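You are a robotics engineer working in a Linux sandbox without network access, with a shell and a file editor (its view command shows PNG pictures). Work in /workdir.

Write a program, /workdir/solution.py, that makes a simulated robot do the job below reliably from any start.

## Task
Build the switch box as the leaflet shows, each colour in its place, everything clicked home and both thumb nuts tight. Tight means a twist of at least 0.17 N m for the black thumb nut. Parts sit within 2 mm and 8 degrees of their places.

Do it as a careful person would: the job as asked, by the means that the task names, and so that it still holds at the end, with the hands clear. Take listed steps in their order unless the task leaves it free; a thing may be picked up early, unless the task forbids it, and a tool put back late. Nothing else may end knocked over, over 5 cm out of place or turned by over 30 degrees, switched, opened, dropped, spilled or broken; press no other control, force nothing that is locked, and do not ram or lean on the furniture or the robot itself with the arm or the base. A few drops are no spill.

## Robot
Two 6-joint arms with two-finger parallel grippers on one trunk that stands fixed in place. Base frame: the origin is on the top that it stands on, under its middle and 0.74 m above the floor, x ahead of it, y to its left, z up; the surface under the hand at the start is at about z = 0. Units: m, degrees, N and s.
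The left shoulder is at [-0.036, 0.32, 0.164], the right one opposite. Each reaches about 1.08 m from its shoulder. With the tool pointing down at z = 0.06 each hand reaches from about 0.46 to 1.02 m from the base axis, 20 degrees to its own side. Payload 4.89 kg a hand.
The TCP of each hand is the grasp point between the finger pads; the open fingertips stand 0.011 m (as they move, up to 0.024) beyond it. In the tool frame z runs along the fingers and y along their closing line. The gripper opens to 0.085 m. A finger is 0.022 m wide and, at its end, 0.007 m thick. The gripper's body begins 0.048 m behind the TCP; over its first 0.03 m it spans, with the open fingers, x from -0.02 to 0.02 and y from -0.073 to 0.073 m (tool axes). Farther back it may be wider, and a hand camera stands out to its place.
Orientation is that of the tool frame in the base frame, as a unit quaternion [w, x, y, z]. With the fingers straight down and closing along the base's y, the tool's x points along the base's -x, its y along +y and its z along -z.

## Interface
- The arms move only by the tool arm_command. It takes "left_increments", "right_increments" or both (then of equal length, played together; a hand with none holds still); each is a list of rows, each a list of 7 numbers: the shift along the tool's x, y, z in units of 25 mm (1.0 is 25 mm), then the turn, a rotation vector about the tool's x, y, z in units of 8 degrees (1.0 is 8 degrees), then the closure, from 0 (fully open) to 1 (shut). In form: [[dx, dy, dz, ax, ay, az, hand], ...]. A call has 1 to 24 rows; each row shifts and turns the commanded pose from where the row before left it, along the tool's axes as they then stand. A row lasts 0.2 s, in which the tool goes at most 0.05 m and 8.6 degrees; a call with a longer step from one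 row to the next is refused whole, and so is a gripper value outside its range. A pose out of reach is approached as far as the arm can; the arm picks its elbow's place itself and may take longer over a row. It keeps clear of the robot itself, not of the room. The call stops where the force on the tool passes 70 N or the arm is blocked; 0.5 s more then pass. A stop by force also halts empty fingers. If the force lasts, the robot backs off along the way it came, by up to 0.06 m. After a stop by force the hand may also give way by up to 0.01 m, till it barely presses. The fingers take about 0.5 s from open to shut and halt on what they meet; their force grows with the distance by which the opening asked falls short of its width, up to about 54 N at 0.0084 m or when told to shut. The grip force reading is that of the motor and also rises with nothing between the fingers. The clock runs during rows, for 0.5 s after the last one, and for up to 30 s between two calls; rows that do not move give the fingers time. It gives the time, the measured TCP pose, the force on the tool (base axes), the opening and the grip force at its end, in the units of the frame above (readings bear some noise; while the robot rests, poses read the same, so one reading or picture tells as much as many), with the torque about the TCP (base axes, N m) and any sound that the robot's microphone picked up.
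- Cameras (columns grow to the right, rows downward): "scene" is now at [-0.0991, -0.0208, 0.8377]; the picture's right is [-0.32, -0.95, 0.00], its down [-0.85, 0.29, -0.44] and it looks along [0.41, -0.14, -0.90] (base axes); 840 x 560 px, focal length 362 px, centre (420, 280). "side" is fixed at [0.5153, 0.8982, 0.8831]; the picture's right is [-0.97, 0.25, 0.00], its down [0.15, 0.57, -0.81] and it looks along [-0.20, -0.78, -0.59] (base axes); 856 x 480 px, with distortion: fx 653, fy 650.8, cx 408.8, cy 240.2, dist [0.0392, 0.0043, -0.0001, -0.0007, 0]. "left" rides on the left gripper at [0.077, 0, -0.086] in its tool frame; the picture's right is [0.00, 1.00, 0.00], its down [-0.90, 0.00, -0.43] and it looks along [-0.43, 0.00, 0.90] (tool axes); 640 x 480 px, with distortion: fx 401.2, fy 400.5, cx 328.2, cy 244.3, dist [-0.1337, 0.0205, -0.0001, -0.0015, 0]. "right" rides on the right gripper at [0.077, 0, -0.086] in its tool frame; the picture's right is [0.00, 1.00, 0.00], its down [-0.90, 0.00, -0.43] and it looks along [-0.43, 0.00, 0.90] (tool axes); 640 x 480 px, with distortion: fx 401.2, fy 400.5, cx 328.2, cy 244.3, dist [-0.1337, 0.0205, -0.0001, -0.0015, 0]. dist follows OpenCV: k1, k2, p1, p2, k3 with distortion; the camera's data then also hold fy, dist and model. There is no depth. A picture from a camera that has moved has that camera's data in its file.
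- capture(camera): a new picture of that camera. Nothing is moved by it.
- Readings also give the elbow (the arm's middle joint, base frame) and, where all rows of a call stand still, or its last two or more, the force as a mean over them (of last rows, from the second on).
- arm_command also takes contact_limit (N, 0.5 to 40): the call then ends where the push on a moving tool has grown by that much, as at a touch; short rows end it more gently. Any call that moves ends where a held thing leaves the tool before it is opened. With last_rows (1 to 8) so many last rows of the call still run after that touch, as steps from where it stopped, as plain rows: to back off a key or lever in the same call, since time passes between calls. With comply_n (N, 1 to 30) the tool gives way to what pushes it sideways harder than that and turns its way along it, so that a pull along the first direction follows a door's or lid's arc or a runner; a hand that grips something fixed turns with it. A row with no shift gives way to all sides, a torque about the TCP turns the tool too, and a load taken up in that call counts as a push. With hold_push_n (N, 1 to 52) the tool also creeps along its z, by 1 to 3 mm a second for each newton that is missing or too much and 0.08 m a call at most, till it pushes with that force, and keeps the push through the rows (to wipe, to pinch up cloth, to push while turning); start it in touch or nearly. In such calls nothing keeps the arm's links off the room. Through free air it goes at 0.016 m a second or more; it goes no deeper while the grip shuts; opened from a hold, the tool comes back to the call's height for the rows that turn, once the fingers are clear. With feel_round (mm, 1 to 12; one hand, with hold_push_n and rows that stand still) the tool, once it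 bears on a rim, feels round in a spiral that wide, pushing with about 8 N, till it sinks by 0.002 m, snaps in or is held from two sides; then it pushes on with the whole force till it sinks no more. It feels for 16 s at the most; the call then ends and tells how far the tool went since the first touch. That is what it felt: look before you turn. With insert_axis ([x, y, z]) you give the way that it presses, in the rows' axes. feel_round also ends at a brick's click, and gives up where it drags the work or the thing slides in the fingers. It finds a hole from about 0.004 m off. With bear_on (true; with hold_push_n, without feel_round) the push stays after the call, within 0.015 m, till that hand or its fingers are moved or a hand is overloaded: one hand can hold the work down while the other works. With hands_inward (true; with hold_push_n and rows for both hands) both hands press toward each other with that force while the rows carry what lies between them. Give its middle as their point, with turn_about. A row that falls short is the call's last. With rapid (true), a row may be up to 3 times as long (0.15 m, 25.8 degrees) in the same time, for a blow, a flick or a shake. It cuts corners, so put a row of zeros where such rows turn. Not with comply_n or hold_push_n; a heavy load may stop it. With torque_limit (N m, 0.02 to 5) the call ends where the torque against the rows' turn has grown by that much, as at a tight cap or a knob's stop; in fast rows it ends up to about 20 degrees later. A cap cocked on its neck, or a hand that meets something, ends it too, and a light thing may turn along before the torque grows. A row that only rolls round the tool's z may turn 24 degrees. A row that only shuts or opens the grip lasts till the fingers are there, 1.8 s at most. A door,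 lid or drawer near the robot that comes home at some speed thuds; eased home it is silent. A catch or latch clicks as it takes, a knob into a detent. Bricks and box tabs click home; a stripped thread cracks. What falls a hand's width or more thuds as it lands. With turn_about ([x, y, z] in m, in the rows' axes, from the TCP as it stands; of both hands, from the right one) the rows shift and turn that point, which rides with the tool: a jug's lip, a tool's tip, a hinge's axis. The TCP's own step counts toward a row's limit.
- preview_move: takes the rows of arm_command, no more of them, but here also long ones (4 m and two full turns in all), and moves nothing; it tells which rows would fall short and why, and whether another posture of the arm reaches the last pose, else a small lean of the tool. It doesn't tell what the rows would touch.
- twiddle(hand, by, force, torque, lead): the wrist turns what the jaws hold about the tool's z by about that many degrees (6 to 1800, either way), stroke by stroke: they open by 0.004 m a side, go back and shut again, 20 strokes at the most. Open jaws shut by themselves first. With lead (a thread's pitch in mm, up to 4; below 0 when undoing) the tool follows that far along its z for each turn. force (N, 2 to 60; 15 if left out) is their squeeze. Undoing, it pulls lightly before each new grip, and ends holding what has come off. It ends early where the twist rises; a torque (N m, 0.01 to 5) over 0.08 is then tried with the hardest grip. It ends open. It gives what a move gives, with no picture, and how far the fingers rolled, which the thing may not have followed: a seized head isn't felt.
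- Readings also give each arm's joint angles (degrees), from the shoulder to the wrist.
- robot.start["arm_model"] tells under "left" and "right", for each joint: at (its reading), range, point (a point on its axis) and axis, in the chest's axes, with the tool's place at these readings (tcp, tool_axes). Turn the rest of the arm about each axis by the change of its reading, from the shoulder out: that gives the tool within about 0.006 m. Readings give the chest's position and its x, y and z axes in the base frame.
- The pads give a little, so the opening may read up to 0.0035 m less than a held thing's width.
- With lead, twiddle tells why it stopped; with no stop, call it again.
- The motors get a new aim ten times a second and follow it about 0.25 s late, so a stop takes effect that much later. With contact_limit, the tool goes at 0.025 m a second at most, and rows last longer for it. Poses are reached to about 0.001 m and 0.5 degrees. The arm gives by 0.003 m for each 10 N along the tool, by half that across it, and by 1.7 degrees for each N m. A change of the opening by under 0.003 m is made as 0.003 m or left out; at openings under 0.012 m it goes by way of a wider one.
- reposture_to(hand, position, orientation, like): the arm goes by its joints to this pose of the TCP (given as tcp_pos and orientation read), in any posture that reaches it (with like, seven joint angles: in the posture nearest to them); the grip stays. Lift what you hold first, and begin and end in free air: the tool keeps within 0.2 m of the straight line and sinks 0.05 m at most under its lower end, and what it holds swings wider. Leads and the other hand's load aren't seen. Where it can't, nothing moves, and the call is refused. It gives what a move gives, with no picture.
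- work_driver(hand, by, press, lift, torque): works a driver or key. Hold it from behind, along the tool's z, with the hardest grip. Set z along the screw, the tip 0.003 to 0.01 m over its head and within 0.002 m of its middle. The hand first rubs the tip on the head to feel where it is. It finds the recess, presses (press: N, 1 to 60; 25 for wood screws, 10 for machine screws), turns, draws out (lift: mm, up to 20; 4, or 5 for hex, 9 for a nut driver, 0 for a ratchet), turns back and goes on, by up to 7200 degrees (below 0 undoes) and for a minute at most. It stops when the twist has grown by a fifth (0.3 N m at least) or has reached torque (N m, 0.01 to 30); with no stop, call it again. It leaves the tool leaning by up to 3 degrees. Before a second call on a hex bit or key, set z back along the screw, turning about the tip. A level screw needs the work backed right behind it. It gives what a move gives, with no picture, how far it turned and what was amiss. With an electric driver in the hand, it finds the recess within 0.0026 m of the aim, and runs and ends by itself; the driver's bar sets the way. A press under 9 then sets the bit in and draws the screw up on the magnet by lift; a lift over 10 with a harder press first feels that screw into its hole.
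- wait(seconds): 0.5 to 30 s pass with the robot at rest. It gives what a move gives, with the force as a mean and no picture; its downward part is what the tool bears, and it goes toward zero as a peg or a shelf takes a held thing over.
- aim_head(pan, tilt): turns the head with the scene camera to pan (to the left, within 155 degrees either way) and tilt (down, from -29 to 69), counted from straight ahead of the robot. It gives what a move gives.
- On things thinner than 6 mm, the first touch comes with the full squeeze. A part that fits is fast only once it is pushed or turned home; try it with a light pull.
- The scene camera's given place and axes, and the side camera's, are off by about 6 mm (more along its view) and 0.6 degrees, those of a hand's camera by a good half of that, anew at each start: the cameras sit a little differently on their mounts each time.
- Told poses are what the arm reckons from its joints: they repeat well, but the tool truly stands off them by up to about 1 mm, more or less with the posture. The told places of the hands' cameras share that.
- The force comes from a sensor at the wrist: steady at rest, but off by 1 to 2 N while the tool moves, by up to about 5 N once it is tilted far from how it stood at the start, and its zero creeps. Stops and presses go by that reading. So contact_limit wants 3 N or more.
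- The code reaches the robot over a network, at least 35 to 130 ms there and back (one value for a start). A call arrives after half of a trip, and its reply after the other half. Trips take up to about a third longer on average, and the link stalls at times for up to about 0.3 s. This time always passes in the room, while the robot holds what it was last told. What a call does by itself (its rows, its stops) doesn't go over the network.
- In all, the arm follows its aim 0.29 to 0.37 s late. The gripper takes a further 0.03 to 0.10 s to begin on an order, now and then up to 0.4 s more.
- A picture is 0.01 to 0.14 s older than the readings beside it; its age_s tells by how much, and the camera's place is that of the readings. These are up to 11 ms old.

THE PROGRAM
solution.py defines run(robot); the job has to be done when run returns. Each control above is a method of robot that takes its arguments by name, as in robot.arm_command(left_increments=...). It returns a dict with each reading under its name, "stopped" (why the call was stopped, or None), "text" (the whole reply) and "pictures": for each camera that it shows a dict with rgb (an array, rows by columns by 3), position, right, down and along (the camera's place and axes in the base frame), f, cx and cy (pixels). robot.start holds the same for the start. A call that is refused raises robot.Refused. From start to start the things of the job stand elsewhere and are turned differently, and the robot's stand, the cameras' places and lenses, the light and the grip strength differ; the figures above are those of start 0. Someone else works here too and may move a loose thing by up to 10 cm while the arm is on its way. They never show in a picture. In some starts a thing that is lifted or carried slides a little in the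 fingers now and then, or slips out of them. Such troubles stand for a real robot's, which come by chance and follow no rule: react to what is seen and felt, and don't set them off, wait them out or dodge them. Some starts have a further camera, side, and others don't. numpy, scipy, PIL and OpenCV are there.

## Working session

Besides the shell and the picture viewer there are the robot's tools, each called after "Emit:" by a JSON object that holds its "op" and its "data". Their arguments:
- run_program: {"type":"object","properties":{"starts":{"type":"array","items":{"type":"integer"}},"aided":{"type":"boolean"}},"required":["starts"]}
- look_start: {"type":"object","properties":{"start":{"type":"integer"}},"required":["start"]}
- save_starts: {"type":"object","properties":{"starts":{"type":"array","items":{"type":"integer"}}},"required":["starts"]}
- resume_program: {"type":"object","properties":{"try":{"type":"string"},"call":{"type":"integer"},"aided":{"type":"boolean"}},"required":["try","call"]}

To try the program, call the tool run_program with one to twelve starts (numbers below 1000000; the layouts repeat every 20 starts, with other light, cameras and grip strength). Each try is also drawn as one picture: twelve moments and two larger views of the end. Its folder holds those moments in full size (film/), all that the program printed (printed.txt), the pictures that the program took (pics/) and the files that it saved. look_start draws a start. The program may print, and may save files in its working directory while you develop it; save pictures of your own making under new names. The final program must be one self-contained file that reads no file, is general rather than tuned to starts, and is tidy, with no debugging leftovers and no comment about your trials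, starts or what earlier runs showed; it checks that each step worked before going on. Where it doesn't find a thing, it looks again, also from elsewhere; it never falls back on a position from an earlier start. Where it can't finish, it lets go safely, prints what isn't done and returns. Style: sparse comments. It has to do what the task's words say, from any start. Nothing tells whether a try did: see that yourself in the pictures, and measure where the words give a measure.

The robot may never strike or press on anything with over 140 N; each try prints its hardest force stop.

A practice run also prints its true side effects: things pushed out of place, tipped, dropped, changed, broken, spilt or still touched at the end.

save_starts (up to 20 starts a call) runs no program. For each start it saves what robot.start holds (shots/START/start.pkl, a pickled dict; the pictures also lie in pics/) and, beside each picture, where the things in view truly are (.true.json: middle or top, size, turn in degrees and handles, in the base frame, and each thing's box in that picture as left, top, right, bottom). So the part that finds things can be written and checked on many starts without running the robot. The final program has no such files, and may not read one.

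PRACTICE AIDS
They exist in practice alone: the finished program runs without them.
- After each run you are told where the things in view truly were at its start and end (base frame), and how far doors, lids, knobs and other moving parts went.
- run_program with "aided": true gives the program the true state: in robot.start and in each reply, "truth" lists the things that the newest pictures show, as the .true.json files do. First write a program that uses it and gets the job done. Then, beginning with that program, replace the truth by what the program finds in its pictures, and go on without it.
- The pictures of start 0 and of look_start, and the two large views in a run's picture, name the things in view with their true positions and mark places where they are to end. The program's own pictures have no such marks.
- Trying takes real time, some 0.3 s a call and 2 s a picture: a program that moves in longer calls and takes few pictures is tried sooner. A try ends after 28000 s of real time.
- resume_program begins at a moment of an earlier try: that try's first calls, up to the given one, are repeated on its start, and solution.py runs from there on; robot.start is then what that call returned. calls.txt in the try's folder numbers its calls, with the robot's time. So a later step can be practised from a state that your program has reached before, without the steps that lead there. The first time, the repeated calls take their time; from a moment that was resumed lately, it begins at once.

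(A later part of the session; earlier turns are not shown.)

```bash
cd /workdir && sed -n 1724,1990p solution.py
```

```text
# ---------------------------------------------------------------- the job

# Offsets for trying an opening: along the box, across it, and a turn as the shift at the thing's end (mm).
PECKS = 0.45 * np.array([(0, 0, 0), (0, 0, 0), (1, 0, 0), (-1, 0, 0), (0, 1, 0), (0, -1, 0), (0, 0, 1.6), (0, 0, -1.6), (1, 1, 0), (-1, -1, 0),
                         (1, -1, 0), (-1, 1, 0), (2.1, 0, 0), (-2.1, 0, 0), (0, 2.1, 0), (0, -2.1, 0)])
# For pressing each kind home: the opening of the fingers and the height of the face that they bear on (mm).
PRESSES = {'fuse': (0, 12.2), 'relay': (0, 24.7), 'meter': (21, 3.5), 'rocker': (16.4, 2), 'lamp': (0, 11.5)}
TIGHT = 0.17
HELD = (2.5, 0.5, 2.5, 2.5, 6, 2)


class Assembler(Planner):
    """The steps of the leaflet."""

    def holder(self, thing):
        return next((hand for hand in self.hands if hand.load is thing), None)

    def in_opening(self, thing):
        off = (thing.T - self.home(thing))[:3, 3] / MM
        return thing is not self.cover and norm(off[:2]) < 3 and off[2] < FITS[thing.kind].entry + 1 and thing.T[2, 2] > 0.95

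    def gauge(self, hand, views, parents=None, slack=0.4, spread=HELD):
        """Measure how the load sits in the hand; the parents give the tool's pose for each view."""
        thing = hand.load
        parents = parents or [hand.pose] * len(views)
        sights = [(view, thing.shape, parent, view.screens + self.clutter()) for view, parent in zip(views, parents)]
        results = [fit(sights, thing.grip, np.multiply(spread, k), wide, np.array(slack)) for k, wide in ((0.4, 0), (1, 14), (2, 30))]
        merit, grip = max(((share * resemblance(sights, T) ** 0.5 * bias, T) for (T, share), bias in zip(results, (1, 0.97, 0.85))), key=lambda f: f[0])
        if merit > 0.15:
            thing.grip = squared(thing, grip, Y)
        return merit

    def inspect(self, hand, view):
        """Gauge the load in the hand's own picture, where its print or a rocker's sloping key shows its way round."""
        merit, thing = self.gauge(hand, [view]), hand.load
        grip, backward = thing.grip, thing.grip @ frame(turn(Z, 180))
        upright = grip[2, 2] < -0.9
        if reads_backward([view], thing.kind, hand.pose @ grip):
            thing.grip = backward
        elif upright and thing.kind == 'fuse':
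            if rating_backward(view, thing.name, hand.pose @ grip) and self.seat_pose(hand, thing, backward) is not None:
                thing.grip = backward
        elif upright and thing.kind == 'rocker':
            thing.grip = backward
            if self.gauge(hand, [view]) < max(1.04 * merit, 0.2):
                thing.grip = grip

    def pick_up(self, thing):
        """Look closely, look again from just above, and lift the thing, unless it stands in its opening."""
        if thing.T is None:
            self.search(thing)
        view, earlier = None, []
        for _ in range(14):
            if self.in_opening(thing):
                return None
            pick = self.any_pick(thing)
            way = (pick.hand, thing.T @ inv(pick.grip)) if pick else next(self.pushes(thing), None)
            if way is None and view is None:
                view = self.sight(self.hands[int(thing.centre[1] < 0)], thing) or self.search(thing)
                continue
            if way is None:
                self.unbar()
                raise Trouble('no way to grip it')
            hand, T = way[:2]
            if view is None or view.hand is not hand:
                view = self.sight(hand, thing, [backed(T, 0.045), T], earlier) or self.search(thing)
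                continue
            if pick is None:
                self.slide(thing, *way)
                earlier = []
            else:
                self.travel(hand, backed(T, 0.045), pick.opening, [T], 1)
                earlier = [hand.picture()]
                if self.confirm(thing, view, earlier[0]) and (pick := self.adjusted(thing, pick)):
                    return self.grasp(thing, pick)
            view = None
        raise Trouble('it could not be sighted')

    def slide(self, thing, hand, T, shift):
        """Push a thing along from behind; for a flat one the fingertips feel for the floor first."""
        self.travel(hand, backed(T, 0.045), 0.0, [T, moved(T, shift)], 1)
        hand.settle(backed(T, 0.006), step=0.005, contact_limit=5)
        if hand.settle(moved(T, -0.003 * Z * (thing.kind == 'fuse')), step=0.001, contact_limit=3):
            hand.rise(0.0018)
        if hand.aim[2, 3] < T[2, 3] + 0.006:
            start = hand.aim
            hand.line(moved(start, shift + 0.01 * unit(shift)), 0.004, contact_limit=12)
            thing.T = moved(thing.T, (hand.aim - start)[:3, 3] * [1, 1, 0] - 0.01 * unit(shift))
            hand.line(moved(hand.aim, 0.003 * (Z - unit(shift))))
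        hand.line(backed(hand.aim, 0.04))
        thing.pushed += 1

    def confirm(self, thing, first, last):
        """Check that a thing has stayed where it was, and fit it to both pictures."""
        clutter = self.clutter(thing, self.tray)
        if thing is not self.cover:
            self.discount(last)
        merit, T = refine([last], thing.shape, thing.T, FIXED if thing is self.cover else LEVEL, clutter)
        if merit < 0.2 or norm(apply(T, thing.shape.middle) - thing.centre) > 0.004:
            return False
        steady = refine([first, last], thing.shape, thing.T, (1.5, 1.5, 1, 1, 1, 3), clutter, 0.5)
        loose = refine([first, last], thing.shape, thing.T, LOOSE, clutter, 0.5)
        if merit < 0.45 and thing is not self.cover:
            low, high = thing.centre[:2] - 0.03, thing.centre[:2] + 0.03
            rival, T = self.spot_parts([thing], [first, last], low, high, 0.001, aloft=True).get(thing, (0, None))
            if rival > 1.25 * max(steady[0], loose[0]):
                thing.T = T
                return False
        lowest = thing.lowest
        thing.T = loose[1] if loose[0] > 1.1 * steady[0] else steady[1]
        if reads_backward([first, last], thing.kind, thing.T):
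            thing.T = thing.T @ frame(turn(Z, 180))
            return False
        sunk = thing.lowest - lowest
        thing.surface(last.eye)
        return abs(sunk) < 0.006

    def adjusted(self, thing, pick):
        """The same pick after a small change of the thing's pose, drawn back as far as the floor asks."""
        if thing.round:
            thing.T = squared(thing, thing.T, (pick.hand.pose @ pick.grip)[:3, 1])
        solid = self.obstacles(thing) + TABLE
        for back in (0, 0.0003, 0.0006, 0.001, 0.0015):
            T = backed(thing.T @ inv(pick.grip), back)
            if (gripper(pick.width) + gripper(pick.opening)).room(T, solid)[0] > 0.0001:
                return pick._replace(grip=inv(T) @ thing.T)
        return None

    def grasp(self, thing, pick):
        """Grip and lift; the fingers feel for the floor beside a fuse that lies flat."""
        hand, T = pick.hand, thing.T @ inv(pick.grip)
        hand.settle(backed(T, 0.03))
        hand.line(backed(T, 0.006), 0.005, contact_limit=5)
        if thing.kind == 'fuse' and abs(thing.T[2, 0]) > 0.9:
            hand.settle(backed(T, 0.003), step=0.002, contact_limit=4)
            hand.settle(moved(T, -0.0045 * Z), step=0.001, contact_limit=3)
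            lower = gripper(hand.width).at(hand.pose).corners()[..., 2].min() - thing.lowest
            thing.T = moved(thing.T, np.clip(lower, -0.002, 0.002) * Z)
        else:
            hand.settle(T, step=0.002, contact_limit=4)
        off = (hand.pose - T)[:3, 3]
        arrived = max(norm(off[:2]), off[2]) < 0.003
        if arrived and abs(hand.grip(0) - pick.width + 0.001) < 0.003:
            hand.take(thing, thing.T)
            thing.grip = centred(thing, thing.grip)
            self.lift(hand)
            return hand
        if not arrived or thing.credit(thing.T) < 1:
            hand.barred.append(T)
        hand.grip(pick.opening)
        hand.settle(backed(hand.pose, 0.05))
        thing.misses.append(thing.T)
        raise Trouble('the grip missed')

    def lift(self, hand):
        """Raise the load; one that sticks in the foam is drawn out with a straight, growing pull."""
        hand.zero, leaning = hand.force, slant(hand.pose[:3, 2], -Z) > 37
        if hand.line(backed(hand.aim, 0.012) if leaning else moved(hand.aim, 0.012 * Z), 0.004, contact_limit=8):
            for _ in range(5):
                hand.push(np.r_[-0.8 * (hand.force - hand.zero)[:2], -12])
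                if hand.force[2] - hand.zero[2] > -4:
                    break
        hand.line(backed(hand.aim, 0.045))

    def hand_over(self, giver, thing):
        """Pass the thing to the other hand in the grip that it is set in with; tells whether that can be done."""
        taker, width = giver.other, FITS[thing.kind].width * MM
        found = self.meeting(giver, thing, thing.grip, giver.width, 0.0)
        if not found:
            return False
        T, final = found
        self.travel(giver, T)
        self.travel(taker, backed(T @ thing.grip @ inv(final), 0.05), width + 0.012, rest=1, together=True)
        self.gauge(giver, [giver.picture(), taker.picture()], slack=[0.5, 2.5])
        seen = giver.pose @ thing.grip
        T = seen @ inv(final)
        if thing.round:
            T = squared(thing, seen, (taker.pose @ final)[:3, 1]) @ inv(final)
        back = np.clip(0.001 - room_between(thing, thing.grip[None], giver.width, inv(T) @ seen)[0], 0, 1)
        if back > 0.0025 or angle(T[:3, :3], taker.pose[:3, :3]) > 25:
            return False
        T = backed(T, back)
        taker.settle(backed(T, 0.02))
        taker.settle(T, step=0.003, contact_limit=4)
        if norm(taker.pose[:3, 3] - T[:3, 3]) > 0.0025 or abs(taker.grip(0) - width + 0.001) > 0.003:
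            taker.grip(width + 0.012)
            taker.line(backed(taker.aim, 0.05))
            raise Trouble('the other hand missed it')
        taker.take(thing, seen)
        thing.grip = centred(thing, thing.grip)
        giver.grip(giver.width + 0.012)
        taker.line(backed(taker.aim, 0.06), 0.02)
        return True

    def put_down(self, hand):
        thing = hand.load
        places = list(itertools.islice(self.resting_places(hand, thing), 8))
        if not places:
            raise Trouble('no room to put it down')
        T = next((T for T in places if self.handy_at(thing, T @ thing.grip)), places[0])
        self.travel(hand, moved(T, 0.045 * Z), then=[T], rest=1)
        hand.line(moved(T, 0.008 * Z), 0.005, contact_limit=5)
        hand.line(moved(T, -0.001 * Z), 0.002, contact_limit=3)
        self.let_go(hand, 0.012, 0.05)

    def let_go(self, hand, wider, back):
        hand.leave()
        hand.grip(min(hand.width + wider, 0.085))
        hand.line(backed(hand.aim, back))

    def fetch(self, thing):
        """Get the thing into a hand that can set it in; returns that hand, or None if it stands in its opening."""
        for _ in range(6):
            hand = self.holder(thing) or self.pick_up(thing)
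            if hand is None:
                return None
            self.inspect(hand, hand.picture())
            if self.suits(hand, thing):
                return hand
            if abs(hand.width - hand.span) > 0.0035 or not self.hand_over(hand, thing):
                self.put_down(hand)
        raise Trouble('no grip for setting it in')

    def seat_or_trouble(self, hand, thing):
        T = self.seat_pose(hand, thing, thing.grip) if self.suits(hand, thing, 1) else None
        if T is None:
            raise Trouble('it sits badly in the hand')
        return T

    def side_view(self, hand, thing, T, eye):
        """The other hand's picture of the held thing over its seat, across the line of sight from the eye."""
        points = np.r_[apply(hand.pose @ thing.grip, thing.shape.boxes.corners().reshape(-1, 3)), self.home(thing)[:3, 3] + 0.01 * RING]
        ways = unit(unit(self.random.normal(size=(2500, 3)) * [1, 1, 0]) + self.random.uniform(0.3, 1.2, (2500, 1)) * Z)
        costs = 2 * abs(slant(ways, unit(eye - points.mean(0))) - 85) + 120 * ways[:, 2]
        for distance in np.array([0.19, 0.24, 0.3]) + 0.7 * thing.shape.radius:
            if view := self.look(hand.other, points, distance, ways, costs, 0.085, beside=[hand.aim, T, moved(T, 0.06 * Z)]):
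                return view
        return None

    def first_view(self, hand, thing, T):
        """A picture of the held thing and the box; the cover blocks its own hand's sight."""
        return (thing is self.cover and self.side_view(hand, thing, T, hand.eye)) or hand.picture()

    def sight_in(self, hand, thing, T):
        """Measure the held thing against the box from two sides; returns the tool pose that brings it home."""
        first = self.first_view(hand, thing, T) if thing is self.cover else None
        second = self.side_view(hand, thing, T, first.eye if first else hand.eye)
        views = [view for view in (first or hand.picture(), second) if view]
        bases = [self.register(view) for view in views]
        if bases[0][1] < 0.4:
            self.track(views[0])
            raise Trouble('the box is not clear to see')
        views, bases = zip(*[(view, base) for view, (base, share) in zip(views, bases) if share > 0.4])
        self.set_base(bases[0])
        spread = HELD if views[0].hand is hand else (3, 3, 3, 1, 2, 1)
        self.gauge(hand, views, [base @ inv(bases[0]) @ hand.pose for base in bases], 0.2, spread)
        return self.seat_or_trouble(hand, thing)

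    def left_to_go(self, hand, T):
        return (hand.pose[2, 3] - T[2, 3]) / MM

    def enter(self, hand, thing, T):
        """Lower the thing past the rim of its opening, trying close by if it stands on it; tells whether it went in."""
        rim, home = FITS[thing.kind].entry, self.home(thing)
        for dx, dy, spin in PECKS * MM:
            hand.settle(home @ flat(dx, dy, np.degrees(spin / thing.shape.radius), (rim + 1.5) * MM) @ inv(home) @ T)
            hand.zero = hand.force
```

```bash
cd /workdir && sed -n 1990,2216p solution.py
```

```text
            hand.zero = hand.force
            hand.rise(-5.5 * MM, 0.001, contact_limit=3.5)
            if self.left_to_go(hand, T) < rim - 2.2 or thing.kind in ('fuse', 'relay') and self.yields(hand):
                return True
            self.ease(hand)
            hand.rise(0.003)
        return False

    def yields(self, hand):
        """Whether the held thing sinks under a moderate push, as it does into spring contacts but not on a rim."""
        hand.push(6 * Z)
        height = hand.pose[2, 3]
        hand.push(10 * Z)
        return height - hand.pose[2, 3] > 0.0005

    def bear_down(self, hand, most, lowest, sways=0):
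        """Push straight down until something snaps or the tool is that low, swaying once the push is hard; returns the last push and height."""
        sides = list(4 * RING[np.arange(sways) * 5 % 12])
        for _ in range(18 + sways):
            force, way = hand.force - hand.zero, hand.pose[2, 3] - lowest
            if self.snapped or way < 0.0002 or force[2] > most - 2 and not sides:
                break
            if force[2] < 4:
                hand.rise(-min(0.004, way + 0.0002), 0.002)
            elif force[2] > 42 and sides:
                hand.push(np.r_[0.8 * (sides.pop() - force)[:2], min(3, most - force[2])])
            else:
                hand.push(np.r_[-0.7 * force[:2], min(10, most - force[2])])
        reached = hand.force[2] - hand.zero[2], hand.pose[2, 3]
        self.ease(hand)
        return reached

    def shuffle_down(self, hand, T):
        """Bed the cover; where it hangs on a stud, it is slid to and fro till it drops. Tells whether it is down."""
        for way in (X, Y, X, None):
            left = (self.bear_down(hand, 18, T[2, 3] - 0.003)[1] - T[2, 3]) / MM
            if left < 0.7 or way is None:
                return left < 1.2 + 0.3 * self.setbacks
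            hand.push(5 * Z)
            hand.follow([moved(hand.aim, 0.003 * np.sin(a) * self.chassis.T[:3, :3] @ way) for a in np.linspace(0, 4 * np.pi, 24)])

    def ease(self, hand):
        hand.line(hand.pose)

    def insert(self, hand, thing):
        """Bring the held thing into its opening, push it as far as the fingers can go with it, and let go."""
        way, self.snapped = FITS[thing.kind], False
        T = self.seat_or_trouble(hand, thing)
        high = moved(T, (STUD * MM + 0.012 - apply(self.home(thing), thing.shape.points)[:, 2].min()) * Z)
        self.travel(hand, high, then=[T], rest=1)
        self.track(view := self.first_view(hand, thing, T))
        self.inspect(hand, view if view.hand is hand else hand.picture())
        T = self.seat_or_trouble(hand, thing)
        if angle(T[:3, :3], hand.pose[:3, :3]) > 10 or norm((T - high)[:2, 3]) > 0.003:
            self.travel(hand, moved(T, (high - T)[2, 3] * Z), then=[T])
        for _ in range(2):
            hand.line(moved(T, (way.entry + (21 if thing is self.cover else 9)) * MM * Z), 0.005, 1, contact_limit=6)
            T = self.sight_in(hand, thing, T)
            for up in (7, 4):
                hand.settle(moved(T, (way.entry + up) * MM * Z), step=0.01, contact_limit=5)
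            if self.enter(hand, thing, T):
                break
        else:
            hand.rise(0.05)
            raise Trouble('it does not go in')
        if thing.kind == 'nut':
            hand.rise((way.stop - 1 - self.left_to_go(hand, T)) * MM, 0.002, contact_limit=6)
        elif thing is not self.cover:
            self.bear_down(hand, 32, T[2, 3] + (way.stop or -1.5) * MM)
        elif not self.shuffle_down(hand, T):
            hand.rise(0.09)
            raise Trouble('it does not go down')
        hand.leave()
        hand.grip(hand.width + (0.0045 if thing.kind == 'fuse' else 0.008))

    def come_over(self, thing):
        """Bring an empty hand above a thing that stands in its opening; returns that hand."""
        for hand, grip in itertools.product(self.hands[::-1 if self.setbacks % 2 else 1], final_grips(thing)):
            if (T := self.seat_pose(hand, thing, grip)) is not None:
                self.travel(hand, moved(T, 0.045 * Z), FITS[thing.kind].width * MM + 0.01, [T], 1)
                self.track(hand.picture())
                thing.T = moved(self.home(thing), FITS[thing.kind].entry * MM * Z)
                return hand
        raise Trouble('out of reach')

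    def press(self, hand, thing):
        """Press a thing that stands in its opening with the fingertips; tells whether it is home."""
        opening, top = PRESSES[thing.kind]
        home, room = self.home(thing), self.obstacles(thing)
        above = max(thing.T[2, 3] - home[2, 3], 0.002) + 0.004
        poses = [frame(turn(Z, roll) @ axes(hand.pose[:3, 1], -Z), home[:3, 3] + (top * MM + tip(opening * MM)) * Z) for roll in (0, 90, -90)]
        T = next((T for T in poses[1:] if thing.kind == 'fuse' and self.reachable(hand, T, gripper(0), room)), poses[0])
        hand.rise(T[2, 3] + above - hand.pose[2, 3], 0.01, contact_limit=6 if hand.pose[2, 3] > T[2, 3] + above else 40)
        hand.grip(opening * MM)
        if T is not poses[0]:
            self.make_room(hand, hand.linkage.inverse(np.array(between(hand.aim, T)), 0), hand.body())
            hand.line(moved(T, (above + 0.002) * Z), rest=1)
        hand.settle(moved(T, above * Z))
        hand.zero = hand.force
        force, height = self.bear_down(hand, 60, T[2, 3] - 0.003, 8)
        left = (height - T[2, 3]) / MM
        thing.entered = self.snapped or force > 20 and left < FITS[thing.kind].entry - 1
        return self.snapped or thing.entered and self.setbacks > 1 and left < 0.8

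    def over_stud(self, hand, nut):
        """Set the open fingers round the nut, upright and in line with its stud; returns its height above the cover (mm)."""
        view = hand.picture()
        T, share = self.register(view)
        if share > 0.4:
            self.set_base(T)
        home = self.home(nut)
        hand.settle(frame(axes(hand.pose[:3, 1], -Z), home[:3, 3] + (0.0065 + tip(FITS['nut'].width * MM)) * Z), step=0.01, contact_limit=6)
        fits = [fit([(view, NUT, np.eye(4), view.screens)], moved(home, up * MM * Z), (0.15, 0.15, 2, 0.2, 0.2, 0.1), 6) for up in (0.5, 2.5, 4.5)]
        return (max(fits, key=lambda f: f[1])[0] - home)[2, 3] / MM

    def twiddle(self, hand, nut, by):
        """Turn the nut stroke by stroke; tells whether it met resistance."""
        stopped = self.call('twiddle', hand=hand.name, by=by, force=15, lead=np.copysign(0.8, by), torque=0.08)
        hand.aim, hand.opening = hand.pose, hand.width
        if hand.width < 0.02:
            nut.entered = False
            raise Trouble('it is not on its stud')
        if 'no room' in str(stopped):
            raise Trouble(stopped)
        return stopped

    def tighten(self, hand):
        """One stroke in small steps, with the full grip and a push that keeps the box still; returns the twist reached."""
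        start, hand.zero, zero = hand.aim, hand.force, hand.read('moment')[2]
        hand.grip(0)
        twists, reached = [0.0] * 4, 0.0
        for step in range(16):
            if step % 2 == 0:
                hand.push(np.clip(0.9 * (10 * Z - hand.force + hand.zero), -3, 9))
            hand.line(hand.aim @ frame(turn(Z, 3)))
            twists.append(hand.read('moment')[2] - zero)
            reached = max(reached, np.mean(twists[-4:]))
            if reached > 1.9 * TIGHT:
                break
        self.ease(hand)
        hand.grip(hand.width + 0.01)
        hand.line(start)
        return reached

    def screw_down(self, hand, nut):
        """Run the nut down its stud and tighten it; one that stops short of the cover is backed off and started again."""
        self.make_room(hand, hand.linkage.inverse(hand.pose @ np.array([frame(turn(Z, a)) for a in range(-90, 120, 30)])), hand.body())
        for _ in range(7):
            self.over_stud(hand, nut)
            if not self.twiddle(hand, nut, 900):
                continue
            if self.over_stud(hand, nut) > 2 + self.setbacks / 2:
                self.twiddle(hand, nut, -360)
            elif self.tighten(hand) > 1.5 * TIGHT:
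                return True
        nut.entered = self.setbacks % 2 == 0
        return False

    def set_in(self, thing):
        if thing.placed:
            return
        if not thing.entered and (hand := self.fetch(thing)):
            self.insert(hand, thing)
        else:
            hand = self.come_over(thing)
        thing.entered = True
        home = self.screw_down(hand, thing) if thing.kind == 'nut' else thing is self.cover or self.snapped or self.press(hand, thing)
        if home:
            thing.placed, thing.T, self.snapped = True, self.home(thing), False
        hand.settle(moved(hand.pose, 0.055 * Z), rest=1)
        if not home:
            raise Trouble('it is not home')

    def recover(self, thing):
        """Get clear after a setback and make sure where things are."""
        for hand in self.hands:
            self.draw_back(hand)
        hand = self.holder(thing)
        if hand and self.setbacks % 2 == 0:
            self.put_down(hand)
        if self.setbacks % 4 == 0:
            self.take_stock(thorough=True)
        elif not hand and thing.T is not None and not thing.entered:
            drop = thing.lowest - floor([t for t in self.stands() if t is not thing], thing.centre)
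            thing.T = moved(thing.T, -max(drop, 0) * Z * (not self.in_opening(thing)))
            self.search(thing)

    def persist(self, name, step, recover):
        """Try a step until it works; tells whether it did."""
        for self.setbacks in range(14):
            if self.setbacks % 7 == 0:
                self.unbar()
            try:
                if self.setbacks:
                    recover()
                step()
                return True
            except (Trouble, ValueError, IndexError) as trouble:
                print(f'{name}: {trouble}')
        return False

    def begin(self):
        for hand in self.hands:
            x, _, z = hand.aim[:3, 3]
            hand.rise(max(0.33 - z, 0))
            hand.line(moved(hand.aim, min(0.52 - x, 0) * X))
        self.take_stock()

    def finish(self):
        for hand in self.hands:
            if hand.load:
                self.put_down(hand)
        self.park()

    def build(self):
        steps = [*self.parts[:5], self.cover, *self.parts[5:]]
        if self.chassis.T is not None or self.persist('survey', self.begin, self.park):
            for thing in steps:
                if not self.persist(thing.name, lambda: self.set_in(thing), lambda: self.recover(thing)):
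                    break
        self.persist('clearing away', self.finish, self.park)
        left = [thing.name for thing in steps if not thing.placed]
        print('Not done: ' + ', '.join(left) if left else 'The switch box is built.')


def run(robot):
    Assembler(robot).build()
```

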